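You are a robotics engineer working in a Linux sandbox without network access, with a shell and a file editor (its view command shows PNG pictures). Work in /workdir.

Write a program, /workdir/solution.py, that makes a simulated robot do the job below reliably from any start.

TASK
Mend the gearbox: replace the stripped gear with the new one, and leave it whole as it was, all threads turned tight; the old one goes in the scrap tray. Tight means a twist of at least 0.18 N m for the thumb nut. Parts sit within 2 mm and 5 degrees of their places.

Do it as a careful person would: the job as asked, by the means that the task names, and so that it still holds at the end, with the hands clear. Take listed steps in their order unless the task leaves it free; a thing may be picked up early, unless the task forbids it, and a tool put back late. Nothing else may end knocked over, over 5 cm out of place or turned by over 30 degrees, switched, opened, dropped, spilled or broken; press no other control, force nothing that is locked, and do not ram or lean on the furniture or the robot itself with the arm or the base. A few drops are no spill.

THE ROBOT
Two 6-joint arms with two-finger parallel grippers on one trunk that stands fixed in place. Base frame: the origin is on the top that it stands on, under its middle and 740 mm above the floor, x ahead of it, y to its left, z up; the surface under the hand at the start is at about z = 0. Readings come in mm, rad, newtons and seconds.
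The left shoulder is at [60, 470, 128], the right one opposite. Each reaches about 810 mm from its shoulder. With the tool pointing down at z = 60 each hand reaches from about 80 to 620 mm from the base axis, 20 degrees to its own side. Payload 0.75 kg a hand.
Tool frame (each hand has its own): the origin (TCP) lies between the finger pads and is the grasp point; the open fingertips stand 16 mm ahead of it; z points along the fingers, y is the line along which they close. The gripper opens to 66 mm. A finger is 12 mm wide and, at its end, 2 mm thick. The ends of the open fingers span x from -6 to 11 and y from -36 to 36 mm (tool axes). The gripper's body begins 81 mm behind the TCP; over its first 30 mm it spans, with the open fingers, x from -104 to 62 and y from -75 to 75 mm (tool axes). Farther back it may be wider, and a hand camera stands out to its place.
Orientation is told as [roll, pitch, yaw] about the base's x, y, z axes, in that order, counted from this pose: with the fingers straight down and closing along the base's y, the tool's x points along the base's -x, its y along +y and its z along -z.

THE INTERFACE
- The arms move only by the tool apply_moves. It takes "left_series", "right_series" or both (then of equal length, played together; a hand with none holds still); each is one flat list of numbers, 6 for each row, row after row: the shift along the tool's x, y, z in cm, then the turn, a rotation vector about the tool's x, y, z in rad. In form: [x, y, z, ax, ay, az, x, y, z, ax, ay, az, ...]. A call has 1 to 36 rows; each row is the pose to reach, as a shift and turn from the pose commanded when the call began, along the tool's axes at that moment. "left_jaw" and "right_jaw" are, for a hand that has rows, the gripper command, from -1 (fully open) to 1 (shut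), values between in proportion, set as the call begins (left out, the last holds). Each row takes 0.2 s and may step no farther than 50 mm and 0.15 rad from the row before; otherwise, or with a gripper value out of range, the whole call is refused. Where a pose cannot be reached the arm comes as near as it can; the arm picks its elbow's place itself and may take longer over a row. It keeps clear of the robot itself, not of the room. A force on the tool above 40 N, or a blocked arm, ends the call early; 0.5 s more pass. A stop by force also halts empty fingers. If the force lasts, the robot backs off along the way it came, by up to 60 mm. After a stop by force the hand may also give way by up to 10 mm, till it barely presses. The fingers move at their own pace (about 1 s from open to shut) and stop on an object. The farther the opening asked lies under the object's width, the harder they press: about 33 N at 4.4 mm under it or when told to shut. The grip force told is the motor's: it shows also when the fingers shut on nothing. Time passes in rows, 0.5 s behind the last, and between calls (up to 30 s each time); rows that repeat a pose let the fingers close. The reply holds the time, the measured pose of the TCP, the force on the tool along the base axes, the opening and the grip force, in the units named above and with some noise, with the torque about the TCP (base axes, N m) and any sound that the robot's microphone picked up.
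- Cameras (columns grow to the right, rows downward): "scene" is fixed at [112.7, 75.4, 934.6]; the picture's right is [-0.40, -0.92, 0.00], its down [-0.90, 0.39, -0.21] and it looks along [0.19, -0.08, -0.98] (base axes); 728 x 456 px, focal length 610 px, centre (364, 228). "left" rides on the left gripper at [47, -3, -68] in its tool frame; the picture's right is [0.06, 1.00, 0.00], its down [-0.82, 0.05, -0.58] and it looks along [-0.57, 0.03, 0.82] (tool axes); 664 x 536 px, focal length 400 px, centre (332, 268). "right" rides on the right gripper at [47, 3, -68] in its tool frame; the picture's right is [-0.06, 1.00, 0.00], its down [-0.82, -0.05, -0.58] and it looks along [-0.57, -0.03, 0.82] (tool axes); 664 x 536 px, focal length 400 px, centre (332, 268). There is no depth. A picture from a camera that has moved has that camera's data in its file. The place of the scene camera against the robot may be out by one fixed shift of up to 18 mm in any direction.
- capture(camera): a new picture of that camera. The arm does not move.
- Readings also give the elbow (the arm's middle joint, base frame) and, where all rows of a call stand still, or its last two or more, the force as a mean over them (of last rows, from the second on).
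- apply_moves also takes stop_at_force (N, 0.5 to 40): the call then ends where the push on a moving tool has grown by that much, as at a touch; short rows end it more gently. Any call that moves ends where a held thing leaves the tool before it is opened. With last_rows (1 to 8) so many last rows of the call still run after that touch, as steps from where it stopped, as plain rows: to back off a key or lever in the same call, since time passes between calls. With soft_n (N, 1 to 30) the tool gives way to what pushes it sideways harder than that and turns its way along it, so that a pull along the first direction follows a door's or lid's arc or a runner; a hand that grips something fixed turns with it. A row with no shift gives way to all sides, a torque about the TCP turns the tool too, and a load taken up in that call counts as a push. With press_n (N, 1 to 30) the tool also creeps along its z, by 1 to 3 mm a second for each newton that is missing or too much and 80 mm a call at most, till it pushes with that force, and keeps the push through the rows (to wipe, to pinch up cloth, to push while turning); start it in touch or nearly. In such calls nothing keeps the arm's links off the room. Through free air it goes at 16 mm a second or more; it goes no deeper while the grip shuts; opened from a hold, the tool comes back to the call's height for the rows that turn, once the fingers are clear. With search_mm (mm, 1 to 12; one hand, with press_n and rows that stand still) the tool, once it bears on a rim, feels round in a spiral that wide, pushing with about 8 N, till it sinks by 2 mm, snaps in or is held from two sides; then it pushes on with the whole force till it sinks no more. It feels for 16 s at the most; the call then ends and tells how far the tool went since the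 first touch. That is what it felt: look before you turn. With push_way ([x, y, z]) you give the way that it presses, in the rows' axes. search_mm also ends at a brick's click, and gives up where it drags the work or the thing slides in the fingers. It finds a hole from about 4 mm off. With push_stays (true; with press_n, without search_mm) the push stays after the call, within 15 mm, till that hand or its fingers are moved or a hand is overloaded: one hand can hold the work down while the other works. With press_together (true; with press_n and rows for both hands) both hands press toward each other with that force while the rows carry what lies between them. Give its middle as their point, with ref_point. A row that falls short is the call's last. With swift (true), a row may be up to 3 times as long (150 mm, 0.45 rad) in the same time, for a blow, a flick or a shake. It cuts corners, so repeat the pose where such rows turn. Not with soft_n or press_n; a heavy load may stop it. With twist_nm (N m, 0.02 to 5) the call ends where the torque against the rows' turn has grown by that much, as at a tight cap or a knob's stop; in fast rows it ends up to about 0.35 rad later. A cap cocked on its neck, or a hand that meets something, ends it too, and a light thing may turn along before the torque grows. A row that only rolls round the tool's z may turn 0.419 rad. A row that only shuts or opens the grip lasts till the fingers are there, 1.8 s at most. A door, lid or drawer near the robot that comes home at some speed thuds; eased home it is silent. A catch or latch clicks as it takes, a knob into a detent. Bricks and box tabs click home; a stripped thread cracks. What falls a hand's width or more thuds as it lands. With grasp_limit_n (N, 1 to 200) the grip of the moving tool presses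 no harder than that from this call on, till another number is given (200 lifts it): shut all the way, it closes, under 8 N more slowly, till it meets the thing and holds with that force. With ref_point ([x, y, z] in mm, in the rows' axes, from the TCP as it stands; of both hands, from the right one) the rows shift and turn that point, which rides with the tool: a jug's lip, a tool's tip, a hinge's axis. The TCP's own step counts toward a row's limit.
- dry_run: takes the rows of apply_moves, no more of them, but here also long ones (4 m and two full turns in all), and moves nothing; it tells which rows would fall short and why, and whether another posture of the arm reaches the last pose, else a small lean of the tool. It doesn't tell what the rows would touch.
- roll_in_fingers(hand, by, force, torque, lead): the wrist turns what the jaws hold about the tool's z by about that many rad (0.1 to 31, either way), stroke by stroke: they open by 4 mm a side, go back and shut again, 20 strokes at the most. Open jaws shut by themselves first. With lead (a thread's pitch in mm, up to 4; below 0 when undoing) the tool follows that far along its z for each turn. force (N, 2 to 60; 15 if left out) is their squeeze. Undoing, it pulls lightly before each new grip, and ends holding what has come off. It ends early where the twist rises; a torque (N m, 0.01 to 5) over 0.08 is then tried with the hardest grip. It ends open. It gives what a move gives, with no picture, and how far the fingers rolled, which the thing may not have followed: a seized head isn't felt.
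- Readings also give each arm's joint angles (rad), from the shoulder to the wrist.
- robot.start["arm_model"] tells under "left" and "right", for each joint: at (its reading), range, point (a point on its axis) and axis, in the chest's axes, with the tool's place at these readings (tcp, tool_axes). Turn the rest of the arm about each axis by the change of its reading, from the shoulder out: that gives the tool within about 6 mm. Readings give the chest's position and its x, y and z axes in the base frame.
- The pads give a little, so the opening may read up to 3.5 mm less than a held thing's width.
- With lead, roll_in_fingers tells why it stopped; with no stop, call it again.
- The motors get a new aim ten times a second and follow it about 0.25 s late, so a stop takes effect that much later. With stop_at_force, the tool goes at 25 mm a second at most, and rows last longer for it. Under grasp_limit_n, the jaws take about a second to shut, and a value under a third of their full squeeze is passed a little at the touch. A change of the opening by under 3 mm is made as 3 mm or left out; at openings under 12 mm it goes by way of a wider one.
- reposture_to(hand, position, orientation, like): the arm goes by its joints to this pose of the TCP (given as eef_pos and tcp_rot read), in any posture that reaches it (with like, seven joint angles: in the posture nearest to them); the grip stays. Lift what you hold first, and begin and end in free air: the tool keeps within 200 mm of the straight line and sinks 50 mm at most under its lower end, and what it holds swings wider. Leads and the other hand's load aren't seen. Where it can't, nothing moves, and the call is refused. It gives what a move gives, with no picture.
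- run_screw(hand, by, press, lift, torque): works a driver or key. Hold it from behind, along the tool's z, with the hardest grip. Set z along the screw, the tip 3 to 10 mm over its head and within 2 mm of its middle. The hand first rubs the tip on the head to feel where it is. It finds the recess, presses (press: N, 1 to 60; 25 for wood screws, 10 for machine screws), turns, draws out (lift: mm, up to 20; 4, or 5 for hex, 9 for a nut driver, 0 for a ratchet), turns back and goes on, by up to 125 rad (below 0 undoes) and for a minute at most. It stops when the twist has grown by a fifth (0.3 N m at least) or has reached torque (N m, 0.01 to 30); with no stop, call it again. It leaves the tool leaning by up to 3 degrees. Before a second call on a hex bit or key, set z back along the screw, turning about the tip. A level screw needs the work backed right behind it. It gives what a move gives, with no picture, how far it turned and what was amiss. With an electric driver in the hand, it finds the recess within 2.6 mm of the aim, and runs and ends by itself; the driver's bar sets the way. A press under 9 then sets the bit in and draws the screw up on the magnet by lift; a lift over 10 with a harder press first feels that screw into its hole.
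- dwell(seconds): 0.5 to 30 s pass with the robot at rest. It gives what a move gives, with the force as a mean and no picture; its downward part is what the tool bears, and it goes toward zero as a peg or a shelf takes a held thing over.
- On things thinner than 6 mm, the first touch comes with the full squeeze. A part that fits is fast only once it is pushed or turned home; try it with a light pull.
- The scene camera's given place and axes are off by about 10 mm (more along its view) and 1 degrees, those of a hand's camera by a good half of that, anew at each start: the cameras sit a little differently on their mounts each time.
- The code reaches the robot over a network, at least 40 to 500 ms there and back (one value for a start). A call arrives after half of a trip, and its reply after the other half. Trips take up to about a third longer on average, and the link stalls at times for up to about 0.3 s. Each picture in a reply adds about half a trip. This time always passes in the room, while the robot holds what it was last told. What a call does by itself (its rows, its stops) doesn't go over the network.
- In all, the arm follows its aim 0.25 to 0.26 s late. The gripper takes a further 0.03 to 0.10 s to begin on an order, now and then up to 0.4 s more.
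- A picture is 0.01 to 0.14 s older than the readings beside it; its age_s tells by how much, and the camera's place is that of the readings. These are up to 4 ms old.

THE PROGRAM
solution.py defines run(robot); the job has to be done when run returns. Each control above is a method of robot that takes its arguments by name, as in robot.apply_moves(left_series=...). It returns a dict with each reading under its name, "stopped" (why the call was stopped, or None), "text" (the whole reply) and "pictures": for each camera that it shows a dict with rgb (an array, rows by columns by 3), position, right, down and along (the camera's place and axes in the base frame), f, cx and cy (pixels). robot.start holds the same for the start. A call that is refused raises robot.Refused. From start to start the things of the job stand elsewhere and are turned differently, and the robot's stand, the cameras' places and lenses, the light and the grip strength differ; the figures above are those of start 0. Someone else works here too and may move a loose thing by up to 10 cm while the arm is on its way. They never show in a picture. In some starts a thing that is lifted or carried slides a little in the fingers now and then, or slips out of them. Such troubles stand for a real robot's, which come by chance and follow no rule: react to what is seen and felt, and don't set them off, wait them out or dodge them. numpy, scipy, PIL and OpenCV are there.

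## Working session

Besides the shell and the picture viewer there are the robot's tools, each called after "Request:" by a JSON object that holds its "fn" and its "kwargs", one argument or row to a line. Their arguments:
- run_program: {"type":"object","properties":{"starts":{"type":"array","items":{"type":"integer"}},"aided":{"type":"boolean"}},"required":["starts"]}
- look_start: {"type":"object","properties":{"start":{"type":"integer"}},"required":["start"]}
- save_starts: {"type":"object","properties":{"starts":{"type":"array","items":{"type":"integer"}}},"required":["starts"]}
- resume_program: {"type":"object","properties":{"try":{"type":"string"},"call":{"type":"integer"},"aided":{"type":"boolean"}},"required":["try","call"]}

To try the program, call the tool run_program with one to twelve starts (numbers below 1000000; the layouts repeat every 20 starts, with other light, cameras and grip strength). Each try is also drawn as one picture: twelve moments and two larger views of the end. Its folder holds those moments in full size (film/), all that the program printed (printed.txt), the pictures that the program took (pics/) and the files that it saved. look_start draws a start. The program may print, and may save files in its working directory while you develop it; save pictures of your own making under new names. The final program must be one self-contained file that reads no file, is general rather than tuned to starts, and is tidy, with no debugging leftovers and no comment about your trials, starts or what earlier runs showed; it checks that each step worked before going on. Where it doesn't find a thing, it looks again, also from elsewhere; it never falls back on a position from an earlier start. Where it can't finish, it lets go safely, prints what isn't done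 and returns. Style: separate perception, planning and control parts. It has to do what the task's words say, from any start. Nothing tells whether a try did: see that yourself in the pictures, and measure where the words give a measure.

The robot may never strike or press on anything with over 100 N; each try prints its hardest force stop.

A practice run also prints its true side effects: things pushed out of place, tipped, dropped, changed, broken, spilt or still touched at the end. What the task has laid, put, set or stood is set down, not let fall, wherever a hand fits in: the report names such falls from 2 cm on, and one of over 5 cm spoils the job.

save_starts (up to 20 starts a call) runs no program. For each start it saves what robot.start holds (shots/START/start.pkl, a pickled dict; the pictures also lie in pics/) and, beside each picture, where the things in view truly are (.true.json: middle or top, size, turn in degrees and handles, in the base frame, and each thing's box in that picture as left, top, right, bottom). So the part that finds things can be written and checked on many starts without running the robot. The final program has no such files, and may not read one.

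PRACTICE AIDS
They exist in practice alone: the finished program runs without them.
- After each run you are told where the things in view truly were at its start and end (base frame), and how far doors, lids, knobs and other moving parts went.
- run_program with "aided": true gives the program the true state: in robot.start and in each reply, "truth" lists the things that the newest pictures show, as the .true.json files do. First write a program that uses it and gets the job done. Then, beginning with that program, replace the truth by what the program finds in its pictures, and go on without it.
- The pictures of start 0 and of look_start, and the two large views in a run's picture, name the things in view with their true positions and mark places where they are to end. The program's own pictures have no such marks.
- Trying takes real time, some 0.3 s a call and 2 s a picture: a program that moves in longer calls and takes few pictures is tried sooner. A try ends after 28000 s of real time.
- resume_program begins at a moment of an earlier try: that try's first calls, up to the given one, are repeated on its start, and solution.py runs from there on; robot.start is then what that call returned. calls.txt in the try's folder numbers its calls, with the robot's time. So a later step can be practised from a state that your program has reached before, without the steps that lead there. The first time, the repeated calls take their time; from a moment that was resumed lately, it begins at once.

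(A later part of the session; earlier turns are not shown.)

```bash
cd /workdir; cat src/60_plan.py
```

```text
# =====================================================================
# Planning
# =====================================================================

CLEAR_HEIGHT = 122.0            # whatever is above this passes over the gearbox
MEETING = (290.0, 0.0, 280.0)   # where one hand takes a part from the other
CLEAR_SIGHT = 0.94 * Z - 0.34 * X   # the line of sight past the fingers, in the tool's axes
ANY_TURN = np.arange(16) * np.pi / 8
USUAL_LEANS = (0, -0.15, 0.15, -0.3, 0.3)
WIDE_LEANS = (-0.45, 0.45, -0.6, 0.6)
STEEP_LEANS = (-1.3, 1.3, -1.57, 1.57, -2.0, 2.0, -2.3, 2.3, -2.6, 2.6, -2.9, 2.9, np.pi)
BAR_SHIFTS = (0, -15, 15, -30, 30, -45, 45, -60, 60)
SIDEWAYS, UNDERNEATH = 1.0, 1.8     # the leans from which a grip counts as one from the side, or from below


def other_side(side):
    return SIDES[1 - SIDES.index(side)]


def excess(amount, scale):
    """A cost that grows with the square of an amount, once that is above zero."""
    return (np.maximum(amount, 0) / scale) ** 2


def grip_for(kind, lean):
    """A part's pose in the tool frame when the hand leans this much about its closing line."""
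    if abs(lean) < SIDEWAYS:
        height, overlap = kind.tip_height + 7 * (np.cos(lean) + abs(np.sin(lean))), 7
    else:
        height, overlap = kind.waist, min(kind.size[2] - kind.waist - 1.5 + 4 * abs(np.sin(lean)), 7)
    return inverse(pose(height * Z, turn(lean * Y) @ TOOL_DOWN) @ pose((overlap - FINGERTIP) * Z))


def lean_of(grip):
    return np.arctan2(grip[0, 2], -grip[2, 2])


def grip_width(kind, grip):
    return kind.width if abs(lean_of(grip)) < SIDEWAYS else kind.rim_width


def grip_opening(kind, grip):
    return min(grip_width(kind, grip) + (20 if abs(lean_of(grip)) < SIDEWAYS else 11), Arm.FULL_OPENING)


def holding(part, where, grip, like):
    """The tool's pose that has a part at where. A round part leaves the tool facing as like does."""
    return (turned_like(where, like @ grip) if part.kind.teeth else where) @ inverse(grip)


def footing(grip):
    """A grip as it would be if the part reached a little lower than the hand does, in case it does not."""
    lowest = carry(inverse(grip), hand_points(20, 30)[0])[:, 2].min()
    return grip @ pose(min(lowest - 1.0, 0) * Z)


def hang(tool, part=None, grip=None):
    """How far the hand, or the part held with this grip, reaches below the TCP."""
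    points = hand_points(20, 30)[0]
    if grip is not None:
        points = np.vstack([points, carry(grip, part.kind.wire[0])])
    return -(points @ tool[2, :3]).min()


class Planner:
    """Chooses hands, grasps, viewpoints and spots, by a cost that grows near the limits of reach and room."""
    TOO_HARD = 100.0
    DETOURS = (8.0, 40.0, TOO_HARD)     # the cost of passing a part on: the first time, the second, the third

    def __init__(self, bench):
        self.bench, self.chains = bench, bench.calibration.chains
        self.relay, self.reserved = flat_pose(150, 0), {}

    def strain(self, side, tool):
        chain = self.chains[side]
        stretch = chain.stretch(tool)
        if stretch > 610:
            return np.inf
        joints = chain.posture(chain.eased(tool))
        if np.any(joints < chain.limits[:, 0] + 0.12) or np.any(joints > chain.limits[:, 1] - 0.12):
            return np.inf
        wrist = excess(0.55 - joints[4], 0.05) + excess(abs(joints[3]) - 2.0, 0.15) + 0.15 * joints[5] ** 2
        trunk = excess(80 - chain.wrist(tool)[0], 6)
        return excess(stretch - 555, 12) + excess(260 - stretch, 20) + wrist + trunk

    def crowding(self, tool, part, grip):
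        """How near the hand, with its fingers round a part, comes to the ground and to other things."""
        points, margins = hand_points(grip_width(part.kind, grip), grip_opening(part.kind, grip))
        points = carry(tool, points)
        low = points[:, 2] < CLEAR_HEIGHT
        if not low.any():
            return 0.0
        ground = min(BOARD_TOP, part.kind.lowest(tool @ grip))
        gaps = [points[low, 2] - ground] + [solid.gaps(points[low]) for solid in self.bench.solids(part)]
        return excess(1 - np.min(gaps / margins[low]), 1 / 6)

    def best_tool(self, side, part, where, grip, turns):
        """Of the ways to have a part at where, turned about its own axis, the easiest: its cost and tool pose."""
        if part.kind.teeth:
            grip = turned_like(grip, pose())
        best = np.inf, where @ inverse(grip)
        for angle in turns:
            tool = where @ flat_pose(0, 0, 0, angle) @ inverse(grip)
            cost = excess(np.pi - tilt_of(tool) - 0.3, 0.12)
            if cost < min(best[0], self.TOO_HARD):
                above = at_height(tool, CLEAR_HEIGHT + hang(tool, part, grip))
                cost += max(self.strain(side, tool), self.strain(side, above))
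                if cost < best[0]:
                    best = min(best, (cost + self.crowding(tool, part, grip), tool), key=lambda option: option[0])
        return best

    def tool_at_spot(self, side, part, grip, spot):
        return self.best_tool(side, part, spot, grip, ANY_TURN if part.kind.teeth else (0,))

    def tool_at_seat(self, side, part, grip):
        return self.best_tool(side, part, self.bench.gearbox @ part.seat, grip, (0, np.pi) if part.kind.teeth else (0,))

    def tool_at_tray(self, side, part, grip):
        return self.tool_at_spot(side, part, grip, flat_pose(*self.bench.tray.place[:2, 3], BOARD_TOP + TRAY_FLOOR))

    def tool_at_part(self, side, part, grip):
        return self.tool_at_seat(side, part, grip) if part.seated else self.tool_at_spot(side, part, grip, part.place)

    def grips(self, part, leans=USUAL_LEANS):
        """The grips that a part can be held with, each with a cost for its lean."""
        return [(grip_for(part.kind, lean) @ flat_pose(0, 0, 0, flip), min((lean / 0.1) ** 2, 40))
                for lean in leans for flip in ((0,) if part.kind.teeth else (0, np.pi))]

    def ease(self, side, part, spot):
        """The cost of the best grasp that this hand has on a part at a spot."""
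        return min(cost + self.tool_at_spot(side, part, grip, spot)[0] for grip, cost in self.grips(part))

    def choose_grasp(self, part, tool_at_goal=None, detour=0.0):
        """The hand and the grip to fetch a part with; and the hand to pass it on to, if that is worth the detour."""
        def costs(tool_at, ways):
            return np.array([tool_at(side, part, grip)[0] for side, grip, _ in ways])

        def tool_at_relay(side, part, grip):
            return self.tool_at_spot(side, part, grip, self.relay)

        ways = [(side, grip, cost) for side in SIDES for grip, cost in self.grips(part)]
        leaning = np.array([cost for _, _, cost in ways])
        awry = np.where((leaning > 0) & (part.kind is NUT), np.inf, 0)
        fetch = leaning + costs(self.tool_at_part, ways) + (awry if part.seated else 0)
        total, next_side = fetch, None
        if tool_at_goal:
            bring, relay = costs(tool_at_goal, ways) + awry, costs(tool_at_relay, ways)
            first, second = fetch + relay, leaning + relay + bring
            total = fetch + bring
            if first.min() + second.min() + detour < total.min():
                total, next_side = first, ways[second.argmin()][0]
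        if not total.min() < self.TOO_HARD:
            raise Setback(f"the {part.name} is out of reach")
        return *ways[total.argmin()][:2], next_side

    def choose_rescue(self, part):
        """The hand and the grip for a part that may lie anywhere and any way up. The bar may be taken off-centre."""
        leans = USUAL_LEANS + WIDE_LEANS + (STEEP_LEANS if part.kind.teeth else ())
        grips = [(grip @ pose(shift * X), cost / 4 + (shift / 15) ** 2)
                 for grip, cost in self.grips(part, leans) for shift in ((0,) if part.kind.teeth else BAR_SHIFTS)]
        cost, side, grip = min(((cost + self.tool_at_part(side, part, grip)[0], side, grip)
                                for side in SIDES for grip, cost in grips), key=lambda option: option[0])
        if not cost < self.TOO_HARD:
            raise Setback(f"the {part.name} lies where no hand gets at it")
        return side, grip

    def choose_meeting(self, side, part):
        """The poses of this hand and the other as they meet on the held part in mid-air, their fingers crosswise."""
        options, across = [], (X if side == "right" else -X)
        for lean, roll, cross in product(np.arange(0.9, 1.9, 0.22), ANY_TURN, (-np.pi / 2, np.pi / 2)):
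            offer = pose(MEETING, turn(lean * across) @ TOOL_DOWN @ turn(roll * Z))
            take = offer @ turned_like(part.grip, pose()) @ flat_pose(0, 0, 0, cross) @ inverse(grip_for(part.kind, 0))
            cost = sum(self.strain(hand, tool @ pose(-back * Z))
                       for hand, tool in ((side, offer), (other_side(side), take)) for back in (0, 100))
            options.append((cost + (take[2, 2] - offer[2, 2]) ** 2, offer, take))
        cost, offer, take = min(options, key=lambda option: option[0])
        if not cost < self.TOO_HARD:
            raise Setback(f"the hands cannot meet on the {part.name}")
        return offer, take

    def spots(self, part, sides, near):
        """Bare, level spots for a part, as poses with costs; those first that suit these hands and lie near."""
        bench = self.bench
        grid = level_grid(bench.XS, bench.YS, 0.0)
        local = np.abs(carry(inverse(bench.gearbox), grid))
        ahead = grid[..., 0] - bench.gearbox[0, 3]
        bare = (bench.housing_gaps() > 7) & ((bench.levels == BOARD_TOP) | (ahead < -60))
        taken = [(other.kind, other.place, 4) for other in bench.parts
                 if other is not part and other.place is not None and not other.lost]
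        if len(sides) == 1:
            taken += [(other.kind, spot, 14) for other, spot in self.reserved.items() if other is not part]
        for kind, place, margin in taken:
            offsets = np.abs(carry(inverse(place), grid + place[2, 3] * Z))
            bare &= np.any(offsets[..., :2] > np.maximum(np.add(kind.size[:2], margin), 24), axis=-1)
        cost = np.linalg.norm(grid[..., :2] - near[:2, 3], axis=-1) / 100 + 1.5 * (bench.levels == 0)
        cost += excess(110 - np.hypot(np.maximum(local[..., 0] - 94, 0), local[..., 1]), 15)
        cost += excess(ahead - 20, 35) + excess(170 - grid[..., 0], 25)
        for side in sides:
            away = np.linalg.norm((grid - self.chains[side].shoulder)[..., :2], axis=-1)
            cost += excess(away - 460, 40) + excess(280 - away, 30)
        around = level_grid(*[np.arange(-126, 127, 3.0)] * 2, 0.0)
        found = []
        for swing in (0.0,) if part.kind.teeth else np.arange(-8, 8) * np.pi / 16:
            yaw = yaw_of(near) + swing
            room = (np.linalg.norm(around, axis=-1) < max(part.kind.size[0] + 8, 32) if part.kind.teeth
                    else np.all(np.abs(around @ turn(yaw * Z))[..., :2] < np.add(part.kind.size[:2], (8, 14)), axis=-1))
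            fits = sum(cv2.erode(np.uint8(bare & (bench.levels == level)), np.uint8(room), borderValue=0)
                       for level in (0.0, BOARD_TOP))
            costs = np.where(fits, cost + 0.3 * abs(swing), np.inf)
            for _ in range(16):
                i, j = np.unravel_index(costs.argmin(), costs.shape)
                if np.isfinite(costs[i, j]):
                    found.append((costs[i, j], flat_pose(bench.XS[i], bench.YS[j], bench.levels[i, j], yaw)))
                costs[max(i - 7, 0):i + 7, max(j - 7, 0):j + 7] = np.inf
        return sorted(found, key=lambda entry: entry[0])[:16]

    def choose_spot(self, side, part, grip, near, next_side=None):
        """Where a hand lays a part down, maybe for the other to take it up: the spot and the tool's pose."""
        best = self.TOO_HARD, None, None
        for cost, spot in self.spots(part, {side, next_side or side}, near):
            if cost < best[0]:
                effort, tool = self.tool_at_spot(side, part, grip, spot)
                cost += effort + (self.ease(next_side, part, spot) if next_side else 0)
                best = min(best, (cost, spot, tool), key=lambda option: option[0])
        if best[1] is None:
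            self.reserved = {}
            raise Setback(f"there is no room to lay the {part.name} down")
        return best[1:]

    def reserve_room(self):
        """Set room aside for passing a gear from hand to hand, and for the bar, before small parts take it."""
        bench = self.bench
        options = [(cost + sum(self.ease(side, bench.old, spot) for side in SIDES), spot)
                   for cost, spot in self.spots(bench.old, SIDES, bench.gearbox)[:6]]
        self.relay = min(options, key=lambda option: option[0], default=(0, self.relay))[1]
        self.reserved = {bench.old: self.relay}
        side, grip, _ = self.choose_grasp(bench.bar)
        self.reserved[bench.bar] = self.choose_spot(side, bench.bar, grip, bench.pose_of(bench.bar))[0]

    def viewpoint(self, side, point, distance, twist):
        """A tool pose whose camera has the point in clear view at this distance, leaning as reach demands."""
        chain, camera = self.chains[side], self.bench.calibration.mount(side)[:3, 3]
        away = unit((point - chain.shoulder) * (1, 1, 0))
        upright = turn((np.arctan2(away[1], away[0]) + twist) * Z) @ TOOL_DOWN
        for lean in np.arange(0, 0.9, 0.05):
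            axes = turn(lean * np.cross(away, Z)) @ upright
            tool = pose(point - axes @ (camera + distance * CLEAR_SIGHT), axes)
            tool = at_height(tool, max(tool[2, 3], CLEAR_HEIGHT + 35))
            if chain.stretch(tool) < 565:
                break
        return tool

    def nearest_side(self, point):
        return min(SIDES, key=lambda side: np.linalg.norm(point - self.chains[side].shoulder))

    def rest_pose(self, side):
        return pose(self.chains[side].shoulder * (1, 0.8, 1) + (200, 0, 150), TOOL_DOWN)
```

```bash
cd /workdir; cat src/70_job.py
```

```text
# =====================================================================
# The job
# =====================================================================

class Hands:
    """What the hands can do with one part: look for it, pick it up, lay it down, fit it on."""
    SURVEY = {"right": ((320, -20, 10), (330, -200, 10)), "left": ((320, 60, 10), (300, 270, 10))}
    # Views of the gearbox to calibrate on: how far toward the arm's own end, distance, twist of the hand.
    VIEWS = ((0, 260, 0), (0.5, 200, 1.1), (0.5, 200, -1.1), (0.8, 180, 2.3),
             (0, 220, 0.5), (0, 220, -0.5), (0.5, 240, 1.7), (0.5, 240, -1.7))
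    # Offsets to try in turn when a part does not go on.
    PECKS = ((0, 0), (0, 0), (0, 0), (1, 0), (-1, 0), (0, 1), (0, -1), *product((1.3, -1.3), repeat=2))

    def __init__(self, robot):
        self.bench = Bench(robot.start)
        self.planner = Planner(self.bench)
        self.arms = {side: Arm(robot, side, self.bench.calibration) for side in SIDES}
        self.seat_known = {side: self.bench.see_fingers(Picture(robot.start["pictures"][side], side), arm.opening)
                           for side, arm in self.arms.items()}
        self.arm = self.arms["left"]
        self.nut_seats = {}     # the height at which each nut was seen while it was still tight

    @property
    def held(self):
        return next((part for part in self.bench.parts if part.grip is not None), None)

    def use(self, side):
        """Make this arm the working one, after the other has gone out of its way."""
        if self.arm.side != side:
            self.rest()
            self.arm = self.arms[side]
        return self.arm

    def rest(self):
        self.travel(self.planner.rest_pose(self.arm.side))

    def clear_of_bench(self, tool):
        """A pose raised, if need be, until the hand and its load pass over the gearbox."""
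        part = self.held
        return at_height(tool, max(tool[2, 3], CLEAR_HEIGHT + hang(tool, part, part and part.grip)))

    def rise(self, pace=20):
        """Go straight up until the hand and its load are clear of the gearbox."""
        arm, part = self.arm, self.held
        start, clear = arm.tool, self.clear_of_bench(arm.tool)
        for extra in (0, 8):
            if arm.tool[2, 3] < clear[2, 3] - 6:
                arm.move(shifted(clear, extra * Z), pace, free=extra > 0)
            if not arm.in_step:
                arm.regain_step()
        if part and arm.tool[2, 3] < clear[2, 3] - 15:
            arm.move(start, 5, free=False)
            self.let_go(part)
            part.lost = part.astray = True
            raise Setback(f"the {part.name} is caught")

    def travel(self, target, **options):
        """Go to a pose by a way that is clear of everything on the bench."""
        clear = self.clear_of_bench(target)
        self.rise()
        self.arm.move(clear, 45, rest=2, **options)
        if target[2, 3] < clear[2, 3]:
            self.arm.move(target, 25, rest=2)

    def look_at(self, side, point, distance, twist=0.0):
        arm = self.use(side)
        with suppress(OutOfReach):
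            self.travel(self.planner.viewpoint(side, np.asarray(point, float), distance, twist),
                        opening=None if self.held else Arm.FULL_OPENING)
        picture = arm.look()
        if not self.seat_known[side] and not self.held:
            self.seat_known[side] = self.bench.see_fingers(picture.uncovered(), arm.opening)
        return self.bench.aim_picture(picture)

    def look_near(self, point, distance, twist=0.0):
        """Look at a point with the nearer hand, and take the gearbox's measure too if it is close by."""
        picture = self.look_at(self.planner.nearest_side(point), point, distance, twist)
        if self.bench.over_gearbox(pose(point), 60):
            self.bench.see_gearbox(picture)
        return picture

    def survey(self):
        """Find the gearbox, calibrate both arms on it, and map the bench."""
        bench, pictures, found = self.bench, [], False
        for side, points in self.SURVEY.items():
            for point in points:
                pictures.append(self.look_at(side, point, 380))
                found |= bench.see_gearbox(pictures[-1]) if found else bench.see_gearbox(pictures[-1], 260, np.pi)
            if not found:
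                self.find_gearbox(np.pi)
                found = True
            end, good = STUDS[SIDES.index(side)], 0
            for share, distance, twist in self.VIEWS:
                if good < 4:
                    point = carry(bench.gearbox, (share * end, 0, 70))
                    pictures.append(self.look_at(side, point, distance, -twist * np.sign(end)))
                    good += bench.see_gearbox(pictures[-1])
            if good < 3:
                raise Setback(f"the {side} camera does not make out the gearbox")
            bench.orient_gearbox(pictures)
        bench.map_ground(pictures)
        for part in (bench.new, bench.tray):
            bench.find_lying(pictures, part, 450)
        self.planner.reserve_room()

    def search_points(self, middle):
        """Points to look at: where a thing was, round about there, and then the whole bench."""
        middle = np.r_[middle[:2], BOARD_TOP]
        near = [(middle, 300, 0.0), (middle, 300, 1.5), (middle, 300, -1.5)]
        near += [(middle + 110 * way, 330, 0.0) for way in (Y, -X, -Y, X)]
        bench = product((350, 180, 30, -30, -180, -350), (220, 380))
        return near + [(np.array([x, y, BOARD_TOP]), 380, 0.0) for y, x in bench]

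    def find_gearbox(self, swing=np.pi / 2):
        """Look for the gearbox until it is seen, turned by no more than swing from how it stood."""
        for point, distance, twist in self.search_points(self.bench.gearbox[:3, 3]):
            side = self.arm.side if self.held else self.planner.nearest_side(point)
            if self.bench.see_gearbox(self.look_at(side, point, distance, twist), 300, swing):
                return
        raise Setback("the gearbox is not to be seen")

    def find(self, part):
        """Look for a lost part until it is seen."""
        bench, pictures, tried = self.bench, [], []
        for point, distance, twist in self.search_points(part.place[:3, 3]):
            pictures.append(self.look_near(point, distance, twist))
            if part.kind is TRAY:
                if bench.find_lying(pictures[-1:], part, np.linalg.norm(point - part.place[:3, 3]) + 200):
                    return
            elif len(pictures) >= 3:
                for guess in bench.guess_poses(pictures[-3:], part, point, 90)[:3]:
                    middle = part.kind.middle_of(guess)
                    if sum(np.linalg.norm(middle - other) < 20 for other in tried) < 2:
                        tried.append(middle)
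                        if self.examine(part, middle):
                            return
        raise Setback(f"the {part.name} is not to be seen")

    def examine(self, part, point):
        """Look closely, from three sides, whether and how a part lies at a point."""
        bench = self.bench
        pictures = [self.look_near(point, 200, twist) for twist in (-1.8, 0, 1.8)]
        if bench.over_gearbox(pose(point)) and sum(bench.see_seated(picture, part) for picture in pictures) > 1:
            part.seated, part.place, part.lost = True, None, False
            part.astray &= part.kind is not NUT
            return True
        guesses = bench.guess_poses(pictures, part, point, 20)
        return bool(guesses) and bench.see_astray(pictures, part, guesses[0])

    def sight_gearbox(self, needed=True):
        """Measure the gearbox, and what is held, from where the hand is."""
        picture, part = self.arm.look(), self.held
        if part and not self.bench.see_held(picture, part) and needed:
            raise Setback(f"the {part.name} cannot be made out in the fingers")
        before = self.bench.gearbox
        if not self.bench.see_gearbox(picture) and needed and self.bench.gearbox_in_view(picture):
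            self.find_gearbox()
            raise Setback("the gearbox was not where it had been")
        if np.abs(change_between(before, self.bench.gearbox) * (1, 1, 1, 100, 100, 100)).max() > 10:
            raise Setback("the gearbox has been moved")
        return picture

    def sight_part(self, part, sigma):
        """Measure a part that is to be picked up; search the picture if it is not where it was."""
        if part.seated:
            self.sight_gearbox()
            return
        picture, before = self.arm.look(), part.place
        if not self.bench.see_lying(picture, part, sigma):
            if part.astray or not self.bench.find_lying([picture], part, 140):
                part.lost = True
                raise Setback(f"the {part.name} is not where it was")
        if np.linalg.norm(part.place[:3, 3] - before[:3, 3]) > 5 * sigma:
            raise Setback(f"the {part.name} has been moved")

    def close_in(self, part, grip, tool):
        """Bring the open fingers round a part, looking on the way down."""
        def grasp_pose(height):
            target = holding(part, self.bench.pose_of(part), grip, tool)
            return shifted(target, height * (Z if part.seated else -target[:3, 2]))

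        self.bench.calibration.gearbox_moved(1.0)
        self.travel(grasp_pose(60 if part.seated else 100), opening=grip_opening(part.kind, grip))
        self.sight_part(part, 4)
        self.arm.move(grasp_pose(28), 20, rest=2)
        self.sight_part(part, 2.5)
        self.arm.move(grasp_pose(0), 8)
        if self.arm.settle(grasp_pose(0)) > 3:
            raise Setback(f"the fingers did not get round the {part.name}")

    def reach_for(self, part):
        """Bring the open fingers of the hand that suits best round a part."""
        side, grip, _ = self.planner.choose_grasp(part)
        self.use(side)
        self.close_in(part, grip, self.planner.tool_at_part(side, part, grip)[1])

    def take_hold(self, part, where):
        """Note that the fingers have shut on a part at where."""
        part.grip = inverse(self.arm.tool) @ where
        part.grip[1, 3] -= part.kind.middle_of(part.grip)[1]
        part.seated, part.place = False, None

    def pick_up(self, part, side, grip):
        arm, seated = self.use(side), part.seated
        self.close_in(part, grip, self.planner.tool_at_part(side, part, grip)[1])
        if seated and part.kind is NUT:
            self.take_hold(part, self.unscrew(part))
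        else:
            arm.grasp(grip_width(part.kind, grip))
            self.take_hold(part, self.bench.pose_of(part))
        if part.astray and not seated:
            arm.move(arm.tool @ pose(-20 * Z), 5, free=False)
        self.rise(5 if seated or part.astray else 15)
        self.bench.calibration.gearbox_moved(1.5 * (seated or part.astray))
        if not self.bench.see_held(arm.look(), part):
            raise Setback(f"the {part.name} cannot be made out in the fingers")

    def hand_over(self, part):
        """Turn over a part that is held by its underside: the other hand takes it by its top in mid-air."""
        giver, taker = self.arm, self.arms[other_side(self.arm.side)]
        offer, take = self.planner.choose_meeting(giver.side, part)
        self.travel(offer)
        self.bench.see_held(giver.look(), part)
        keeper, where = giver, giver.tool @ part.grip
        self.arm, part.place, part.grip, part.astray = taker, where, None, True
        try:
            self.close_in(part, grip_for(part.kind, 0), take)
            taker.grasp(part.kind.width)
            keeper, where = taker, part.place
        finally:
            self.arm = self.arms[other_side(keeper.side)]
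            with suppress(Setback):
                self.arm.release(Arm.FULL_OPENING if keeper is taker else part.kind.width + 20)
                self.arm.move(self.arm.tool @ pose(-100 * Z), 15, free=False)
                self.rest()
            self.arm, part.lost = keeper, False
            self.take_hold(part, where)
        if not self.bench.see_held(taker.look(), part):
            raise Setback(f"the {part.name} cannot be made out in the fingers")

    def let_go(self, part):
        """Open the fingers and note where the part then is."""
        part.place, part.grip, part.astray = self.arm.tool @ part.grip, None, False
        self.arm.release(min(self.arm.opening + 16, Arm.FULL_OPENING))

    def lower_onto(self, part, where, tool):
        """Lower the held part from just above until it rests at where, let it go and draw back."""
        arm = self.arm
        target = holding(part, where, footing(part.grip), tool)
        for depth in (3, 6, 9, 12, 15):
            arm.move(shifted(target, -depth * Z), 4, free=False)
            height = arm.tool[2, 3] - target[2, 3]
            if height > 1.8 - depth:
                break
        if height > 4.5:
            raise Setback(f"something is in the way under the {part.name}")
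        self.let_go(part)
        part.place = at_height(levelled(part.place), min(part.place[2, 3], where[2, 3] + 2))
        arm.move(shifted(arm.tool, 45 * Z), 15, rest=2)
        if not self.bench.see_lying(arm.look(), part, 2.5):
            part.lost = True
            raise Setback(f"the {part.name} is not where it was laid")

    def tip_down(self, part):
        """Set a part that is held from the side on the edge of its underside, from where it tips upright."""
        nearest = grip_for(part.kind, np.clip(lean_of(part.grip), -0.6, 0.6))
        spot, tool = self.planner.choose_spot(self.arm.side, part, nearest, self.arm.tool)
        tool = at_height(tool, spot[2, 3] + hang(tool, part, part.grip))
        self.travel(shifted(tool, 20 * Z))
        self.arm.move(tool, 4, free=False)
        self.let_go(part)
        part.lost = True
        self.arm.move(self.arm.tool @ pose(-40 * Z), 10, free=False)

    def lay_aside(self, part, next_side=None):
        if abs(lean_of(part.grip)) > UNDERNEATH:
            self.hand_over(part)
        if abs(lean_of(part.grip)) > SIDEWAYS:
            self.tip_down(part)
            return
        where = self.arm.tool @ part.grip
        spot, tool = self.planner.choose_spot(self.arm.side, part, footing(part.grip), where, next_side)
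        self.travel(shifted(tool, 25 * Z))
        self.bench.see_held(self.arm.look(), part)
        try:
            self.lower_onto(part, spot, tool)
        except Setback:
            self.bench.block(spot)
            raise

    def lay_in_tray(self, part):
        bench, side, tray = self.bench, self.arm.side, self.bench.tray
        tool = self.planner.tool_at_tray(side, part, part.grip)[1]
        self.travel(shifted(tool, 45 * Z))
        picture = self.arm.look()
        bench.see_held(picture, part)
        if not bench.see_lying(picture, tray, 3):
            tray.lost = True
            raise Setback("the scrap tray is not where it was")
        floor = flat_pose(*tray.place[:2, 3], BOARD_TOP + TRAY_FLOOR)
        self.arm.move(shifted(holding(part, floor, part.grip, tool), 12 * Z), 12)
        self.lower_onto(part, floor, tool)

    def fit_on(self, part):
        """Thread the held part onto its pin or studs and lower it as far as it goes by itself."""
        bench, arm = self.bench, self.arm
        entry = STUD_TOP if part.kind in (BAR, NUT) else PIN_TOP
        bottom = part.seat[2, 3] + THREAD_LENGTH * (part.kind is NUT)
        cost, tool = self.planner.tool_at_seat(arm.side, part, part.grip)
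        if not cost < self.planner.TOO_HARD:
            raise Setback(f"the {part.name} sits too askew in the fingers")

        def over(height, offset=(0, 0)):
            return holding(part, bench.gearbox @ shifted(at_height(part.seat, height), (*offset, 0)), part.grip, tool)

        def highest():
            ends = np.outer((-1, 1), X) * (STUDS[1] if part.kind is BAR else 0)
            return carry(arm.tool @ part.grip, ends)[:, 2].max()

        bench.calibration.gearbox_moved(1.0)
        for aside in (0, 55, -55):
            self.travel(over(CLEAR_HEIGHT, (0, aside)))
            if bench.gearbox_in_view(self.sight_gearbox()):
                break
        if aside:
            self.travel(over(CLEAR_HEIGHT))
        for offset in self.PECKS:
            arm.move(over(entry + 4, offset), 8)
            arm.settle(over(entry + 4, offset), 1.0)
            self.sight_gearbox()
            arm.settle(over(entry + 4, offset), 0.5)
            arm.move(over(entry - 8, offset), 2, free=False)
            bench.calibration.gearbox_moved(0.5)
            self.sight_gearbox(needed=False)
            if highest() < entry - 4:
                break
            arm.move(shifted(arm.tool, 6 * Z), 4, free=False)
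        else:
            raise Setback(f"the {part.name} does not go on")
        arm.move(over(bottom - 2.5), 4, free=False)
        self.let_go(part)
        part.seated = True
        bench.calibration.gearbox_moved(1.0)
        if part.kind is not NUT:
            self.check_seat(part)
        part.place = None

    def check_seat(self, part):
        """Draw back from a part that has been fitted, and see that it sits."""
        self.arm.move(shifted(self.arm.tool, 40 * Z), 15, rest=2)
        if not self.bench.see_seated(self.sight_gearbox(needed=False), part):
            part.seated, part.lost = False, True
            raise Setback(f"the {part.name} does not sit in its place")

    # Threads. The wrist turns the nut in strokes, and between them the open fingers go back and are centred anew.

    STROKE, TIGHT = 2.9, 0.21

    def regrip(self, nut, angle):
        """Take the nut on its stud with the wrist at this angle; tell how high it stands over its seat."""
        bench, arm, grip = self.bench, self.arm, grip_for(NUT, 0)
        if abs(angle - arm.roll_angle) > 0.1:
            arm.roll(angle - arm.roll_angle)
        arm.wait(1)
        bench.calibration.gearbox_moved(1.0)
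        picture = self.sight_gearbox(needed=False)
        seat = bench.pose_of(nut)
        where = bench.fit_part(picture, nut, shifted(seat, THREAD_LENGTH / 2 * Z), (1.5, 1.5, 3, 0.01, 0.01, 0.01))
        if where is None:
            nut.seated, nut.place, nut.lost = False, seat, True
            raise Setback(f"the {nut.name} cannot be made out on its stud")
        if arm.settle(holding(nut, levelled(where), grip, arm.tool)) > 3:
            raise Setback(f"the fingers did not get round the {nut.name}")
        arm.grasp(NUT.width)
        return where[2, 3] - self.nut_seats.setdefault(nut, np.clip(where[2, 3], seat[2, 3] - 2, seat[2, 3] + 2))

    def unscrew(self, nut):
        """Turn the nut until it is well off its thread, and tell its pose; the fingers end shut on it."""
        spare = 0
        for _ in range(16):
            spare += self.regrip(nut, self.STROKE) > THREAD_LENGTH - 1.3
            self.arm.roll(-2 * self.STROKE)
            if spare == 2:
                return shifted(self.bench.pose_of(nut), THREAD_LENGTH * Z)
            self.arm.release(NUT.width + 16)
        raise Setback(f"the {nut.name} does not come loose")

    def screw_down(self, nut):
        """Turn a nut that stands on its stud down to its seat, slowly toward the end, and tighten it."""
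        arm, heights = self.arm, []
        for _ in range(16):
            heights.append(self.regrip(nut, -self.STROKE))
            if len(heights) > 3 and heights[-1] > max(heights[-4] - 1.0, 1.0):
                break
            near = heights[-1] < 2 * THREAD_PITCH
            stopped = not arm.roll(2 * self.STROKE, 1.5 * THREAD_PITCH, 0.17 if near else 0.4, twist_nm=0.12)
            arm.release(NUT.width + 16)
            twist = self.tighten(nut) if near and (stopped or heights[-1] < 0) else 0.0
            if twist > self.TIGHT:
                print(f"The {nut.name} is tight: it took {twist:.2f} N m.")
                return
        raise Setback(f"the {nut.name} does not turn tight")

    def tighten(self, nut):
        """Turn the seated nut on in small steps; tell the twist that it took, less the wrist's own friction."""
        arm = self.arm

        def twist_after_step():
            arm.roll(0.05)
            return arm.twist

        arm.roll(-self.STROKE - arm.roll_angle)
        friction = np.mean([twist_after_step() for _ in range(7)][1:])
        height = self.regrip(nut, arm.roll_angle)
        twists, best = [0.0] * 3, 0.0
        while best < self.TIGHT + 0.06 and len(twists) < 33:
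            twists.append(twist_after_step() - friction)
            best = max(best, np.mean(twists[-3:]))
        arm.release(NUT.width + 16)
        return best if height < 1.5 * THREAD_PITCH else 0.0


class Job(Hands):
    """The steps in their order. Each is tried again from whatever state a setback has left."""

    def recover(self):
        """Get the working hand into free air, and note what has become of its load."""
        arm, part = self.arm, self.held
        arm.load = None
        if part:
            arm.wait(5)
            if arm.opening > 8.5:       # more than a pin
                arm.load = arm.opening
            else:
                part.place, part.grip, part.lost, part.astray = arm.tool @ part.grip, None, True, True
        if not self.held:
            arm.wait(3, opening=max(arm.opening + 12, 36))
        self.rise(8)
        self.bench.calibration.gearbox_moved(3.0)

    def persist(self, step, *arguments, tries=10):
        """Do a step, and again after a setback; tell whether it worked in the end."""
        for attempt in range(tries):
            try:
                if attempt:
                    self.recover()
                step(*arguments)
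                return True
            except (Setback, ValueError) as setback:
                print(f"Setback: {setback}.")
        return False

    def retrieve(self, part):
        """Bring a part that is lost, has fallen or is still in the hand to a spot where it lies well."""
        for _ in range(3):
            if part.lost:
                self.find(part)
            if part.astray and part.grip is None:
                try:
                    self.pick_up(part, *self.planner.choose_rescue(part))
                finally:
                    part.lost = part.place is not None
            if part.grip is not None:
                self.lay_aside(part)
            if not part.lost:
                return
        raise Setback(f"the {part.name} does not come to lie upright")

    def fetch(self, part, tool_at_goal=None):
        """Get a part into the hand that can take it to its goal, by way of a spot that both reach if need be."""
        for detour in self.planner.DETOURS:
            side, grip, next_side = self.planner.choose_grasp(part, tool_at_goal, detour)
            self.pick_up(part, side, grip)
            if not next_side:
                return
            self.lay_aside(part, next_side)
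        raise Setback(f"the {part.name} cannot be passed on")

    def take_out(self, part):
        self.retrieve(part)
        if part.seated:
            self.fetch(part)
            self.lay_aside(part)

    def scrap(self, part):
        self.retrieve(part)
        if self.bench.tray.lost:
            self.find(self.bench.tray)
        if not self.bench.in_tray(part):
            self.fetch(part, self.planner.tool_at_tray)
            self.lay_in_tray(part)

    def put_in(self, part):
        self.retrieve(part)
        if not part.seated:
            self.fetch(part, self.planner.tool_at_seat)
            self.fit_on(part)
        elif part.kind is NUT:
            self.reach_for(part)
        if part.kind is NUT:
            self.screw_down(part)

    def inspect(self):
        """See that the bar and its nuts hold the gears in, and that the stripped gear still lies in the tray."""
        bench = self.bench
        for part in (*bench.nuts[::-1], bench.bar):
            pictures = (self.look_near(bench.pose_of(part)[:3, 3], 150, twist) for twist in (0.0, 1.5, -1.5))
            if not any(bench.see_seated(picture, part) for picture in pictures):
                raise Setback(f"the {part.name} is not seen in its place")
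        if not bench.old.lost and bench.old.grip is None:
            bench.old.lost = not bench.see_lying(self.look_near(bench.old.place[:3, 3], 200), bench.old, 4)
        self.scrap(bench.old)

    def withdraw(self):
        """Lay down what is still held, and draw the hand clear."""
        self.recover()
        if self.held:
            self.lay_aside(self.held)
        self.rest()

    def abandon(self):
        """Lower what is held until it touches something, let go of it and draw the hand clear."""
        part = self.held
        if part:
            table = at_height(self.arm.tool, hang(self.arm.tool, part, part.grip))
            with suppress(Setback):
                self.arm.move(table, 4, free=False, stop_at_force=15)
            self.let_go(part)
        self.rest()

    def steps(self):
        bench = self.bench
        yield "look the bench over", self.survey, ()
        for part in (*bench.nuts, bench.bar, bench.red, bench.blue):
            yield f"take the {part.name} off", self.take_out, (part,)
        yield "put the stripped gear in the scrap tray", self.scrap, (bench.old,)
        for part in (bench.new, bench.blue, bench.red, bench.bar, *bench.nuts):
            yield f"fit the {part.name}", self.put_in, (part,)
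        yield "check the work", self.inspect, ()

    def run(self):
        steps = list(self.steps())
        for done, (_, step, arguments) in enumerate(steps):
            if not self.persist(step, *arguments):
                print("Not done: " + "; ".join(name for name, _, _ in steps[done:]) + ".")
                break
        if not self.persist(self.withdraw, tries=3):
            self.persist(self.abandon, tries=2)


def run(robot):
    Job(robot).run()
```

```bash
cd /workdir; cat src/50_control.py; cat src/25_things.py
```

```text
# =====================================================================
# Control
# =====================================================================

class Setback(Exception):
    """A step did not work."""


class OutOfReach(Setback):
    """A move fell short."""


def numbers(values):
    return [round(float(v), 5) for v in np.ravel(values)]


class Slack:
    """Where soft joints come to rest: off their command by sag, and short of it by friction.

    What the sag model leaves over, and the friction, are learnt from each free move.
    """
    SAG = np.array([0, 42, 32, 35, 0, 0]) * 1e-6        # rad for each mm of lever
    FRICTION = np.array([5, 13, 8, 2, 3, 7]) * 1e-3

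    def __init__(self):
        self.offset, self.friction = np.zeros(6), self.FRICTION.copy()
        self.doubt = np.array([spread(0.4 * f, 0.3 * f) for f in self.FRICTION])

    def middle(self, rates):
        return self.offset - self.SAG * rates[2]

    def learn(self, lag, way, travel):
        """Take in each joint's lag behind its middle after it was driven this way (0: not driven)."""
        for j, friction in enumerate(self.FRICTION):
            self.doubt[j] += spread(0.2 * friction, 0.12 * friction) * min(0.02 + travel / 150, 1.0)
            sense = np.array([1.0, -way[j]])
            surprise = lag[j] + way[j] * self.friction[j]
            if way[j] and abs(surprise) < friction + 0.006:
                gain = self.doubt[j] @ sense / (sense @ self.doubt[j] @ sense + 0.001 ** 2)
                self.offset[j] += gain[0] * surprise
                self.friction[j] = np.clip(self.friction[j] + gain[1] * surprise, 0.3 * friction, 2.5 * friction)
                self.doubt[j] -= np.outer(gain, sense @ self.doubt[j])


class Arm:
    """One arm, steered by where its tool truly is, with commands that allow for the joints' slack."""
    WEIGHTS = np.array([1, 1, 0.6, 45, 45, 60])         # what a miss in each direction counts, in mm
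    LEVERS = np.array([420, 420, 380, 200, 200, 60])    # how far each joint moves the tool, roughly
    FULL_OPENING = 66.0

    def __init__(self, robot, side, calibration):
        self.robot, self.side, self.calibration = robot, side, calibration
        self.chain, self.slack = calibration.chains[side], Slack()
        self.joints = self.chain.at.copy()
        self.load = None        # the opening to be read while something is held
        self._read(robot.start)
        self._lose_step()

    @property
    def tool(self):
        return self.calibration.tool(self.side, self.joints)

    @property
    def opening(self):
        return self.reply[self.side + "_gripper_width"]

    @property
    def twist(self):
        """The torque that resists a forward roll of the tool."""
        return -float(self.tool[:3, 2] @ self.reply[self.side + "_ft_torque"])

    @property
    def roll_angle(self):
        return self.joints[5] * self.chain.roll_way

    def holds(self, width):
        return abs(self.opening - width) < 4

    def _read(self, reply):
        before, self.reply = self.joints, reply
        seed = np.array(reply[self.side + "_joint angles"])[self.chain.used]
        self.joints = self.chain.solve(read_pose(reply, self.side), seed)
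        self.calibration.arm_moved(self.side, np.abs(self.joints - before) @ self.LEVERS)

    def _command_for(self, goal, way):
        return goal + way * self.slack.friction - self.slack.middle(self.chain.forward(goal)[1])

    def _aim_for(self, goal, way=0):
        return self.chain.forward(self._command_for(goal, way))[0]

    def _lose_step(self):
        """The aim is no longer known exactly; go on from a guess."""
        self.aim, self.in_step = self.chain.forward(self.joints)[0], False

    def _order(self, control, **arguments):
        try:
            self._read(control(**arguments))
        except self.robot.Refused as refusal:
            raise Setback(f"the {self.side} arm refused a move ({refusal})") from refusal

    def regain_step(self):
        """In free air, give the aim anew in absolute terms."""
        aim, like = self._aim_for(self.joints), np.zeros(7)
        like[self.chain.used] = self.joints
        values = numbers(pose_numbers(aim))
        self._order(self.robot.reposture_to, hand=self.side, position=values[:3], orientation=values[3:],
                    like=numbers(like))
        self.aim, self.in_step = aim, True

    def _send(self, rows, opening=None, **options):
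        """Play rows (mm and rad) from the present aim; tell whether they all ran."""
        order = {self.side + "_series": numbers(np.array(rows) / (10, 10, 10, 1, 1, 1)), **options}
        if opening is not None:
            order[self.side + "_jaw"] = float(np.clip(1 - 2 * opening / self.FULL_OPENING, -1, 1))
        self._order(self.robot.apply_moves, **order)
        self.aim = self.aim @ change(rows[-1])
        stopped, short = self.reply["stopped"], "out of reach" in self.reply["text"]
        if stopped or short:
            self._lose_step()
        if self.load and not self.holds(self.load):
            raise Setback("the part slipped out of the fingers")
        if stopped and "twist_nm" not in options:
            raise Setback(f"the {self.side} arm was stopped: {stopped}")
        if short:
            raise OutOfReach(f"the {self.side} arm fell short of its goal")
        return not stopped

    def _play(self, aims, **options):
        path = []
        for before, aim in zip([self.aim] + aims, aims):
            step = change_between(before, aim)
            count = int(max(np.linalg.norm(step[:3]) / 48, np.linalg.norm(step[3:]) / 0.145)) + 1
            path += [before @ change(step * k / count) for k in range(1, count + 1)]
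        return all(self._send([change_between(self.aim, aim) for aim in path[first:first + 36]], **options)
                   for first in range(0, len(path), 36))

    def _line(self, goal, pace):
        """Readings along a straight line to the goal's readings, easing in and out."""
        start, end = self.chain.forward(self.joints)[0], self.chain.forward(goal)[0]
        length = np.linalg.norm(end[:3, 3] - start[:3, 3])
        swing = max(np.abs(goal - self.joints).max(), np.linalg.norm(change_between(start, end)[3:]))
        count = int(np.ceil(1.4 * max(length / pace, swing / 0.125) + 1e-6))
        path = []
        for time in np.arange(1, count + 1) / count:
            share = 0.2 * time + 0.8 * time * time * (3 - 2 * time)
            seed = self.joints + share * (goal - self.joints)
            place = start[:3, 3] + share * (end[:3, 3] - start[:3, 3])
            path.append(self.chain.solve(pose(place, self.chain.forward(seed)[0][:3, :3]), seed))
        return path

    def _follow(self, path, free=True, rest=1, **options):
        """Drive the joints along a path of readings. In free air, learn from where they end."""
        start, anchor, way, aims = self.joints, self.joints.copy(), np.zeros(6), []
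        for joints in path:
            driven = np.abs(joints - anchor) * self.LEVERS > 0.25
            way[driven], anchor[driven] = np.sign(joints - anchor)[driven], joints[driven]
            aims.append(self._aim_for(np.where(way, joints, anchor), way))
        if self._play(aims + aims[-1:] * rest, **options) and free and self.in_step:
            lag = self.joints - np.where(way, path[-1], anchor) - way * self.slack.friction
            pushed = np.where(way, way, -np.sign(lag) * (np.abs(lag) > self.slack.friction))
            self.slack.learn(lag, pushed, np.abs(self.joints - start) @ self.LEVERS)

    def move(self, target, pace=35.0, **options):
        """Take the tool along a straight line to a true pose, at most pace mm in a row."""
        self._follow(self._line(self.calibration.joints(self.side, self.chain.eased(target)), pace), **options)

    def nudge(self, target, **options):
        """Make a small correction, with the wrist alone where that does about as well."""
        rates = self.chain.forward(self.joints)[1] * self.WEIGHTS[:, None]
        wanted = rates @ (self.calibration.joints(self.side, target, self.joints) - self.joints)
        choices = []
        for large in product((False, True), repeat=3):
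            used, step = np.array([*large, True, True, True]), np.zeros(6)
            step[used] = np.linalg.lstsq(rates[:, used], wanted, rcond=None)[0]
            choices.append((np.sum((rates @ step - wanted) ** 2) + 0.3 * sum(large), step))
        step = min(choices, key=lambda choice: choice[0])[1]
        self._follow([self.joints + step] * 2, **options)

    def miss(self, target):
        """By how much the tool is off a true pose, turns counted as mm."""
        step = adjoint(pose(axes=target[:3, :3])) @ change_between(target, self.tool)
        return np.linalg.norm(step * self.WEIGHTS)

    def settle(self, target, within=0.7):
        """In free air, close in on a true pose, asking less the longer it takes; tell the miss that is left."""
        target = self.chain.eased(target)
        for attempt in range(12):
            if self.miss(target) < within * max(1, attempt / 3.5):
                break
            self.nudge(target)
        return self.miss(target)

    def relax(self, **options):
        """Stop pushing: aim for where the tool is."""
        self._play([self._aim_for(self.joints)], **options)

    def wait(self, rows=5, **options):
        self._send([np.zeros(6)] * rows, **options)

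    def grasp(self, width):
        here = self.tool
        self.relax()
        self.settle(here, 2.0)
        self.wait(4, opening=0)
        if not self.holds(width):
            raise Setback(f"the fingers closed to {self.opening:.1f} mm, not to {width:.1f} mm")
        self.load = self.opening

    def release(self, opening):
        self.load = None
        if self.in_step:
            self.relax()
        self.wait(3, opening=opening)
        if not self.in_step:
            self.regain_step()

    def roll(self, angle, advance=0.0, pace=0.4, **options):
        """Turn the hand about its own axis and advance it along that axis; tell whether it turned all the way."""
        count = int(np.ceil(abs(angle) / pace))
        rows = [np.r_[0, 0, advance, 0, 0, angle] * k / count for k in range(1, count + 1)]
        return self._send([np.r_[row[:5], wrapped(row[5])] for row in rows], **options)

    def look(self):
        picture = Picture(self.robot.capture(camera=self.side)["pictures"][self.side], self.side, self.joints)
        picture.camera = self.calibration.camera(self.side, self.joints)
        picture.cover_fingers(self.calibration.mount(self.side), self.opening)
        return picture


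# =====================================================================
# Perception: the things of the job
# =====================================================================
# The gearbox's frame lies on the table under the middle of its bar, x along the bar
# toward the winch drum. A loose part's frame is at the middle of its underside.

BOARD_TOP, HOUSING_TOP, POST_TOP, PIN_TOP, STUD_TOP = 10.0, 46.0, 85.0, 95.6, 105.0
PINS, BOSS_TOPS, STUDS = (-39.0, 0.0, 39.0), (46.4, 54.4, 62.4), (-94.0, 94.0)
THREAD_PITCH, THREAD_LENGTH = 1.0, 6.0
TRAY_FLOOR, TRAY_RIM = 4.0, 26.0
SUNKEN = 8.0    # how far into the table a true find may seem to reach


def dots(xs, ys):
    return np.array(list(product(xs, ys)), float)


def rings(*radii):
    return np.vstack([circle((0, 0, 0), radius, radius / 3)[0][:, :2] for radius in radii])


def square(half, count):
    points = dots(*[np.linspace(-half, half, count + 1)] * 2)
    return points[np.abs(points).max(1) == half]


def lifted(points, z):
    return np.c_[points, np.full(len(points), z)]


@dataclass(eq=False)
class Kind:
    """What things of one sort have in common."""
    shapes: list                # the outline as seen from afar
    face: tuple                 # a height, and points there that have the thing's colour
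    around: np.ndarray          # points beside it that do not
    size: tuple = (0, 0, 0)     # half length, half width, height
    detail: list = None         # the outline as seen from close by
    teeth: int = 0              # of a round thing
    tip_height: float = 0.0     # of the fingertips over its underside, in a grasp
    width: float = 0.0          # the opening that the gripper reads on it, from above
    rim_width: float = 0.0      # and on its broadest part
    share: float = 0.6          # how much of its outline must lie on edges for a fit to count
    lean: float = 0.03          # how far it may well lean where it lies
    waist: float = 4.0          # the height of the middle of its broadest part
    walls: list = None          # of a hollow thing

    def middle_of(self, where):
        return carry(where, self.waist * Z)

    def lowest(self, where):
        return carry(where, self.wire[0])[:, 2].min()

    @cached_property
    def wire(self):
        """Some sixty points on its edges all round, and their directions."""
        points, ways = joined(shape.edges(1000 * way) for shape in self.shapes for way in (Z, -Z))
        kept = np.unique(points.round(1), axis=0, return_index=True)[1]
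        kept = np.sort(kept)[np.linspace(0, len(kept) - 1, 64).astype(int)]
        return points[kept], ways[kept]


def gear_kind(width, share):
    body = [Rod(0, 0, 31.7, 0, 6, shown=()), Rod(0, 0, 10.8, 6, 20, shown=()),
            Lines(*(circle((0, 0, z), 3.15, 0.8) for z in (0, 20)))]
    plain = Faces(*(Lines(circle((0, 0, z), 30.3, 1.5)) for z in (0, 6)), 3)
    toothed = Faces(*(Lines(teeth((0, 0, z), 40, 28.15, 31.4, 2.9, 1.25)) for z in (0, 6)), 3)
    return Kind(body + [plain], (6, rings(19, 25)), rings(40), (31.5, 31.5, 20), body + [toothed],
                teeth=40, tip_height=8.0, width=width, rim_width=59.0, share=share, lean=0.12, waist=3.0)


GEARS = PINION_GEAR, HUB_GEAR, WORN_GEAR = gear_kind(15.9, 0.65), gear_kind(17.8, 0.65), gear_kind(15.9, 0.45)
COLLAR = [Rod(0, 0, 6.3, 0, 4, shown=("top", "foot", "sides")), Lines(*(circle((0, 0, z), 3.2, 0.7) for z in (0, 14)))]
KNURL = [Rod(0, 0, 12.0, 4, 14, shown=()), Lines(*(teeth((0, 0, z), 24, 11.8, 12.5, 2.2, 0.8) for z in (4, 14)))]
NUT = Kind(COLLAR + [Rod(0, 0, 12.25, 4, 14, shown=("top", "foot", "sides"))],
           (14, rings(6, 9)), rings(20), (12.5, 12.5, 14), COLLAR + KNURL,
           teeth=24, tip_height=3.5, width=23.7, rim_width=23.7, share=0.7, lean=0.004, waist=9.0)
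BAR = Kind([Block((-108, -15, 0), (108, 15, 8)),
            Lines(*(circle((x, 0, z), 3.35, 1.5) for x in PINS + STUDS for z in (0, 8)))],
           (8, dots(range(-102, 103, 17), (-9, 9))),
           np.vstack([dots(range(-90, 91, 30), (-25, 25)), dots((-118, 118), (-8, -3, 3, 8))]), (108, 15, 8),
           tip_height=1.5, width=29.6, share=0.8)
TRAY = Kind([Block((-50, -50, 0), (50, 50, TRAY_RIM), radius=1.0)], (TRAY_RIM, square(41, 4)), square(64, 6),
            (50, 50, TRAY_RIM), share=0.75,
            walls=[Placed([Block((45, -50, 0), (50, 50, TRAY_RIM))], flat_pose(0, 0, 0, k * np.pi / 2))
                   for k in range(4)])

# The box itself, its motor and winch drum, the posts with their studs, the bosses with their pins.
HOUSING = [
    Block((-113.2, -52.1, BOARD_TOP), (113.2, 52.1, HOUSING_TOP), radius=4.8),
    Block((-55, 25, BOARD_TOP), (-23, 86, 56), shown=False),
    Block((110, -18, BOARD_TOP), (134, 18, 44), shown=False),
    *(Rod(x, 0, 8.3, HOUSING_TOP, POST_TOP, shown=("sides",)) for x in STUDS),
    *(Rod(x, 0, 3.3, POST_TOP, STUD_TOP - 1, shown=()) for x in STUDS),
    *(Rod(x, 0, 5.75, HOUSING_TOP, top) for x, top in zip(PINS, BOSS_TOPS)),
    *(Rod(x, 0, 3.3, HOUSING_TOP, PIN_TOP - 2, shown=()) for x in PINS),
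    Lines(*(circle((x, 0, STUD_TOP), 2.1, 1.0) for x in STUDS), *(circle((x, 0, PIN_TOP), 1.6, 1.0) for x in PINS)),
]
HOUSING_COLOURS = [
    ("grey", HOUSING_TOP, dots((-105, -90, -75, 75, 90, 105), (-44, -32, 32, 44))),
    ("not grey", HOUSING_TOP, np.vstack([dots((-100, -75, 0, 25, 50, 75, 100), (-68, 68)),
                                         dots((-130, 130), (-45, -35, 35, 45))])),
]

# Straight stretches of a finger's outline in the tool frame, y counted from its inner face.
FINGER_EDGES = np.array([[[13.63, 14.43, -12.65], [8.84, 3.79, 11.55]],
                         [[6.40, 0.05, 16.00], [0.00, 0.00, 16.00]],
                         [[-4.34, 0.68, 9.35], [-19.80, 4.96, -32.60]]])
FINGER_COVER = np.array([[8.5, -0.3, 17], [-2, -0.3, 17], [-25, 6.0, -45], [-5, 90, -45], [21, 90, -28], [17, 22, -28]])


def on_both_fingers(points, opening):
    return [(points + (0, opening / 2, 0)) * (1, side, 1) for side in (-1, 1)]


def finger_shapes(opening):
    return [Lines(*(segment(a, b, 1.2) for finger in on_both_fingers(FINGER_EDGES, opening) for a, b in finger))]


@lru_cache
def hand_points(width, opening):
    """Points that fill the room which a hand needs round a thing, and the margin that each should keep."""
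    fingers = [(x, side * y, FINGERTIP - back) for back in np.arange(0, 96, 4.0) for side in (-1, 1)
               for x in np.linspace(-2 - 0.37 * back, 8 + 0.2 * back, 3 + int(back / 12))
               for y in np.linspace(width / 2, opening / 2 + 2 + 0.43 * back, 3 + int(back / 15))]
    body = [lifted(dots(np.linspace(-104, 62, 15), np.linspace(-75, 75, 14)), -81)]
    body += [lifted(square(1, 10) * (83, 75) - (21, 0), z) for z in range(-96, -200, -15)]
    body += [lifted(dots(range(30, 67, 9), range(-24, 25, 12)), z) for z in (-60, -72)]
    points = np.vstack([fingers] + body)
    return points, np.where(np.arange(len(points)) < len(fingers), 3.0, 12.0)


@dataclass(eq=False)
class Part:
    """A thing of the job. It is seated in the gearbox, lies at a place, or is held with a grip."""
    name: str
    kind: Kind
    colour: str
    seat: np.ndarray = None     # where it belongs, in the gearbox's frame
    seated: bool = False
    place: np.ndarray = None    # where it was last seen lying, in the base frame
    grip: np.ndarray = None     # how it is held, in the tool frame
    lost: bool = False          # place only tells where to begin the search
    astray: bool = False        # it has fallen, or lies in a way that it was not laid

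    @property
    def face(self):
        return (self.colour, *self.kind.face)

    def colours(self, ground):
        """Its pattern of colours when it lies on this ground."""
        return [self.face, (ground, self.kind.face[0], self.kind.around)]
```

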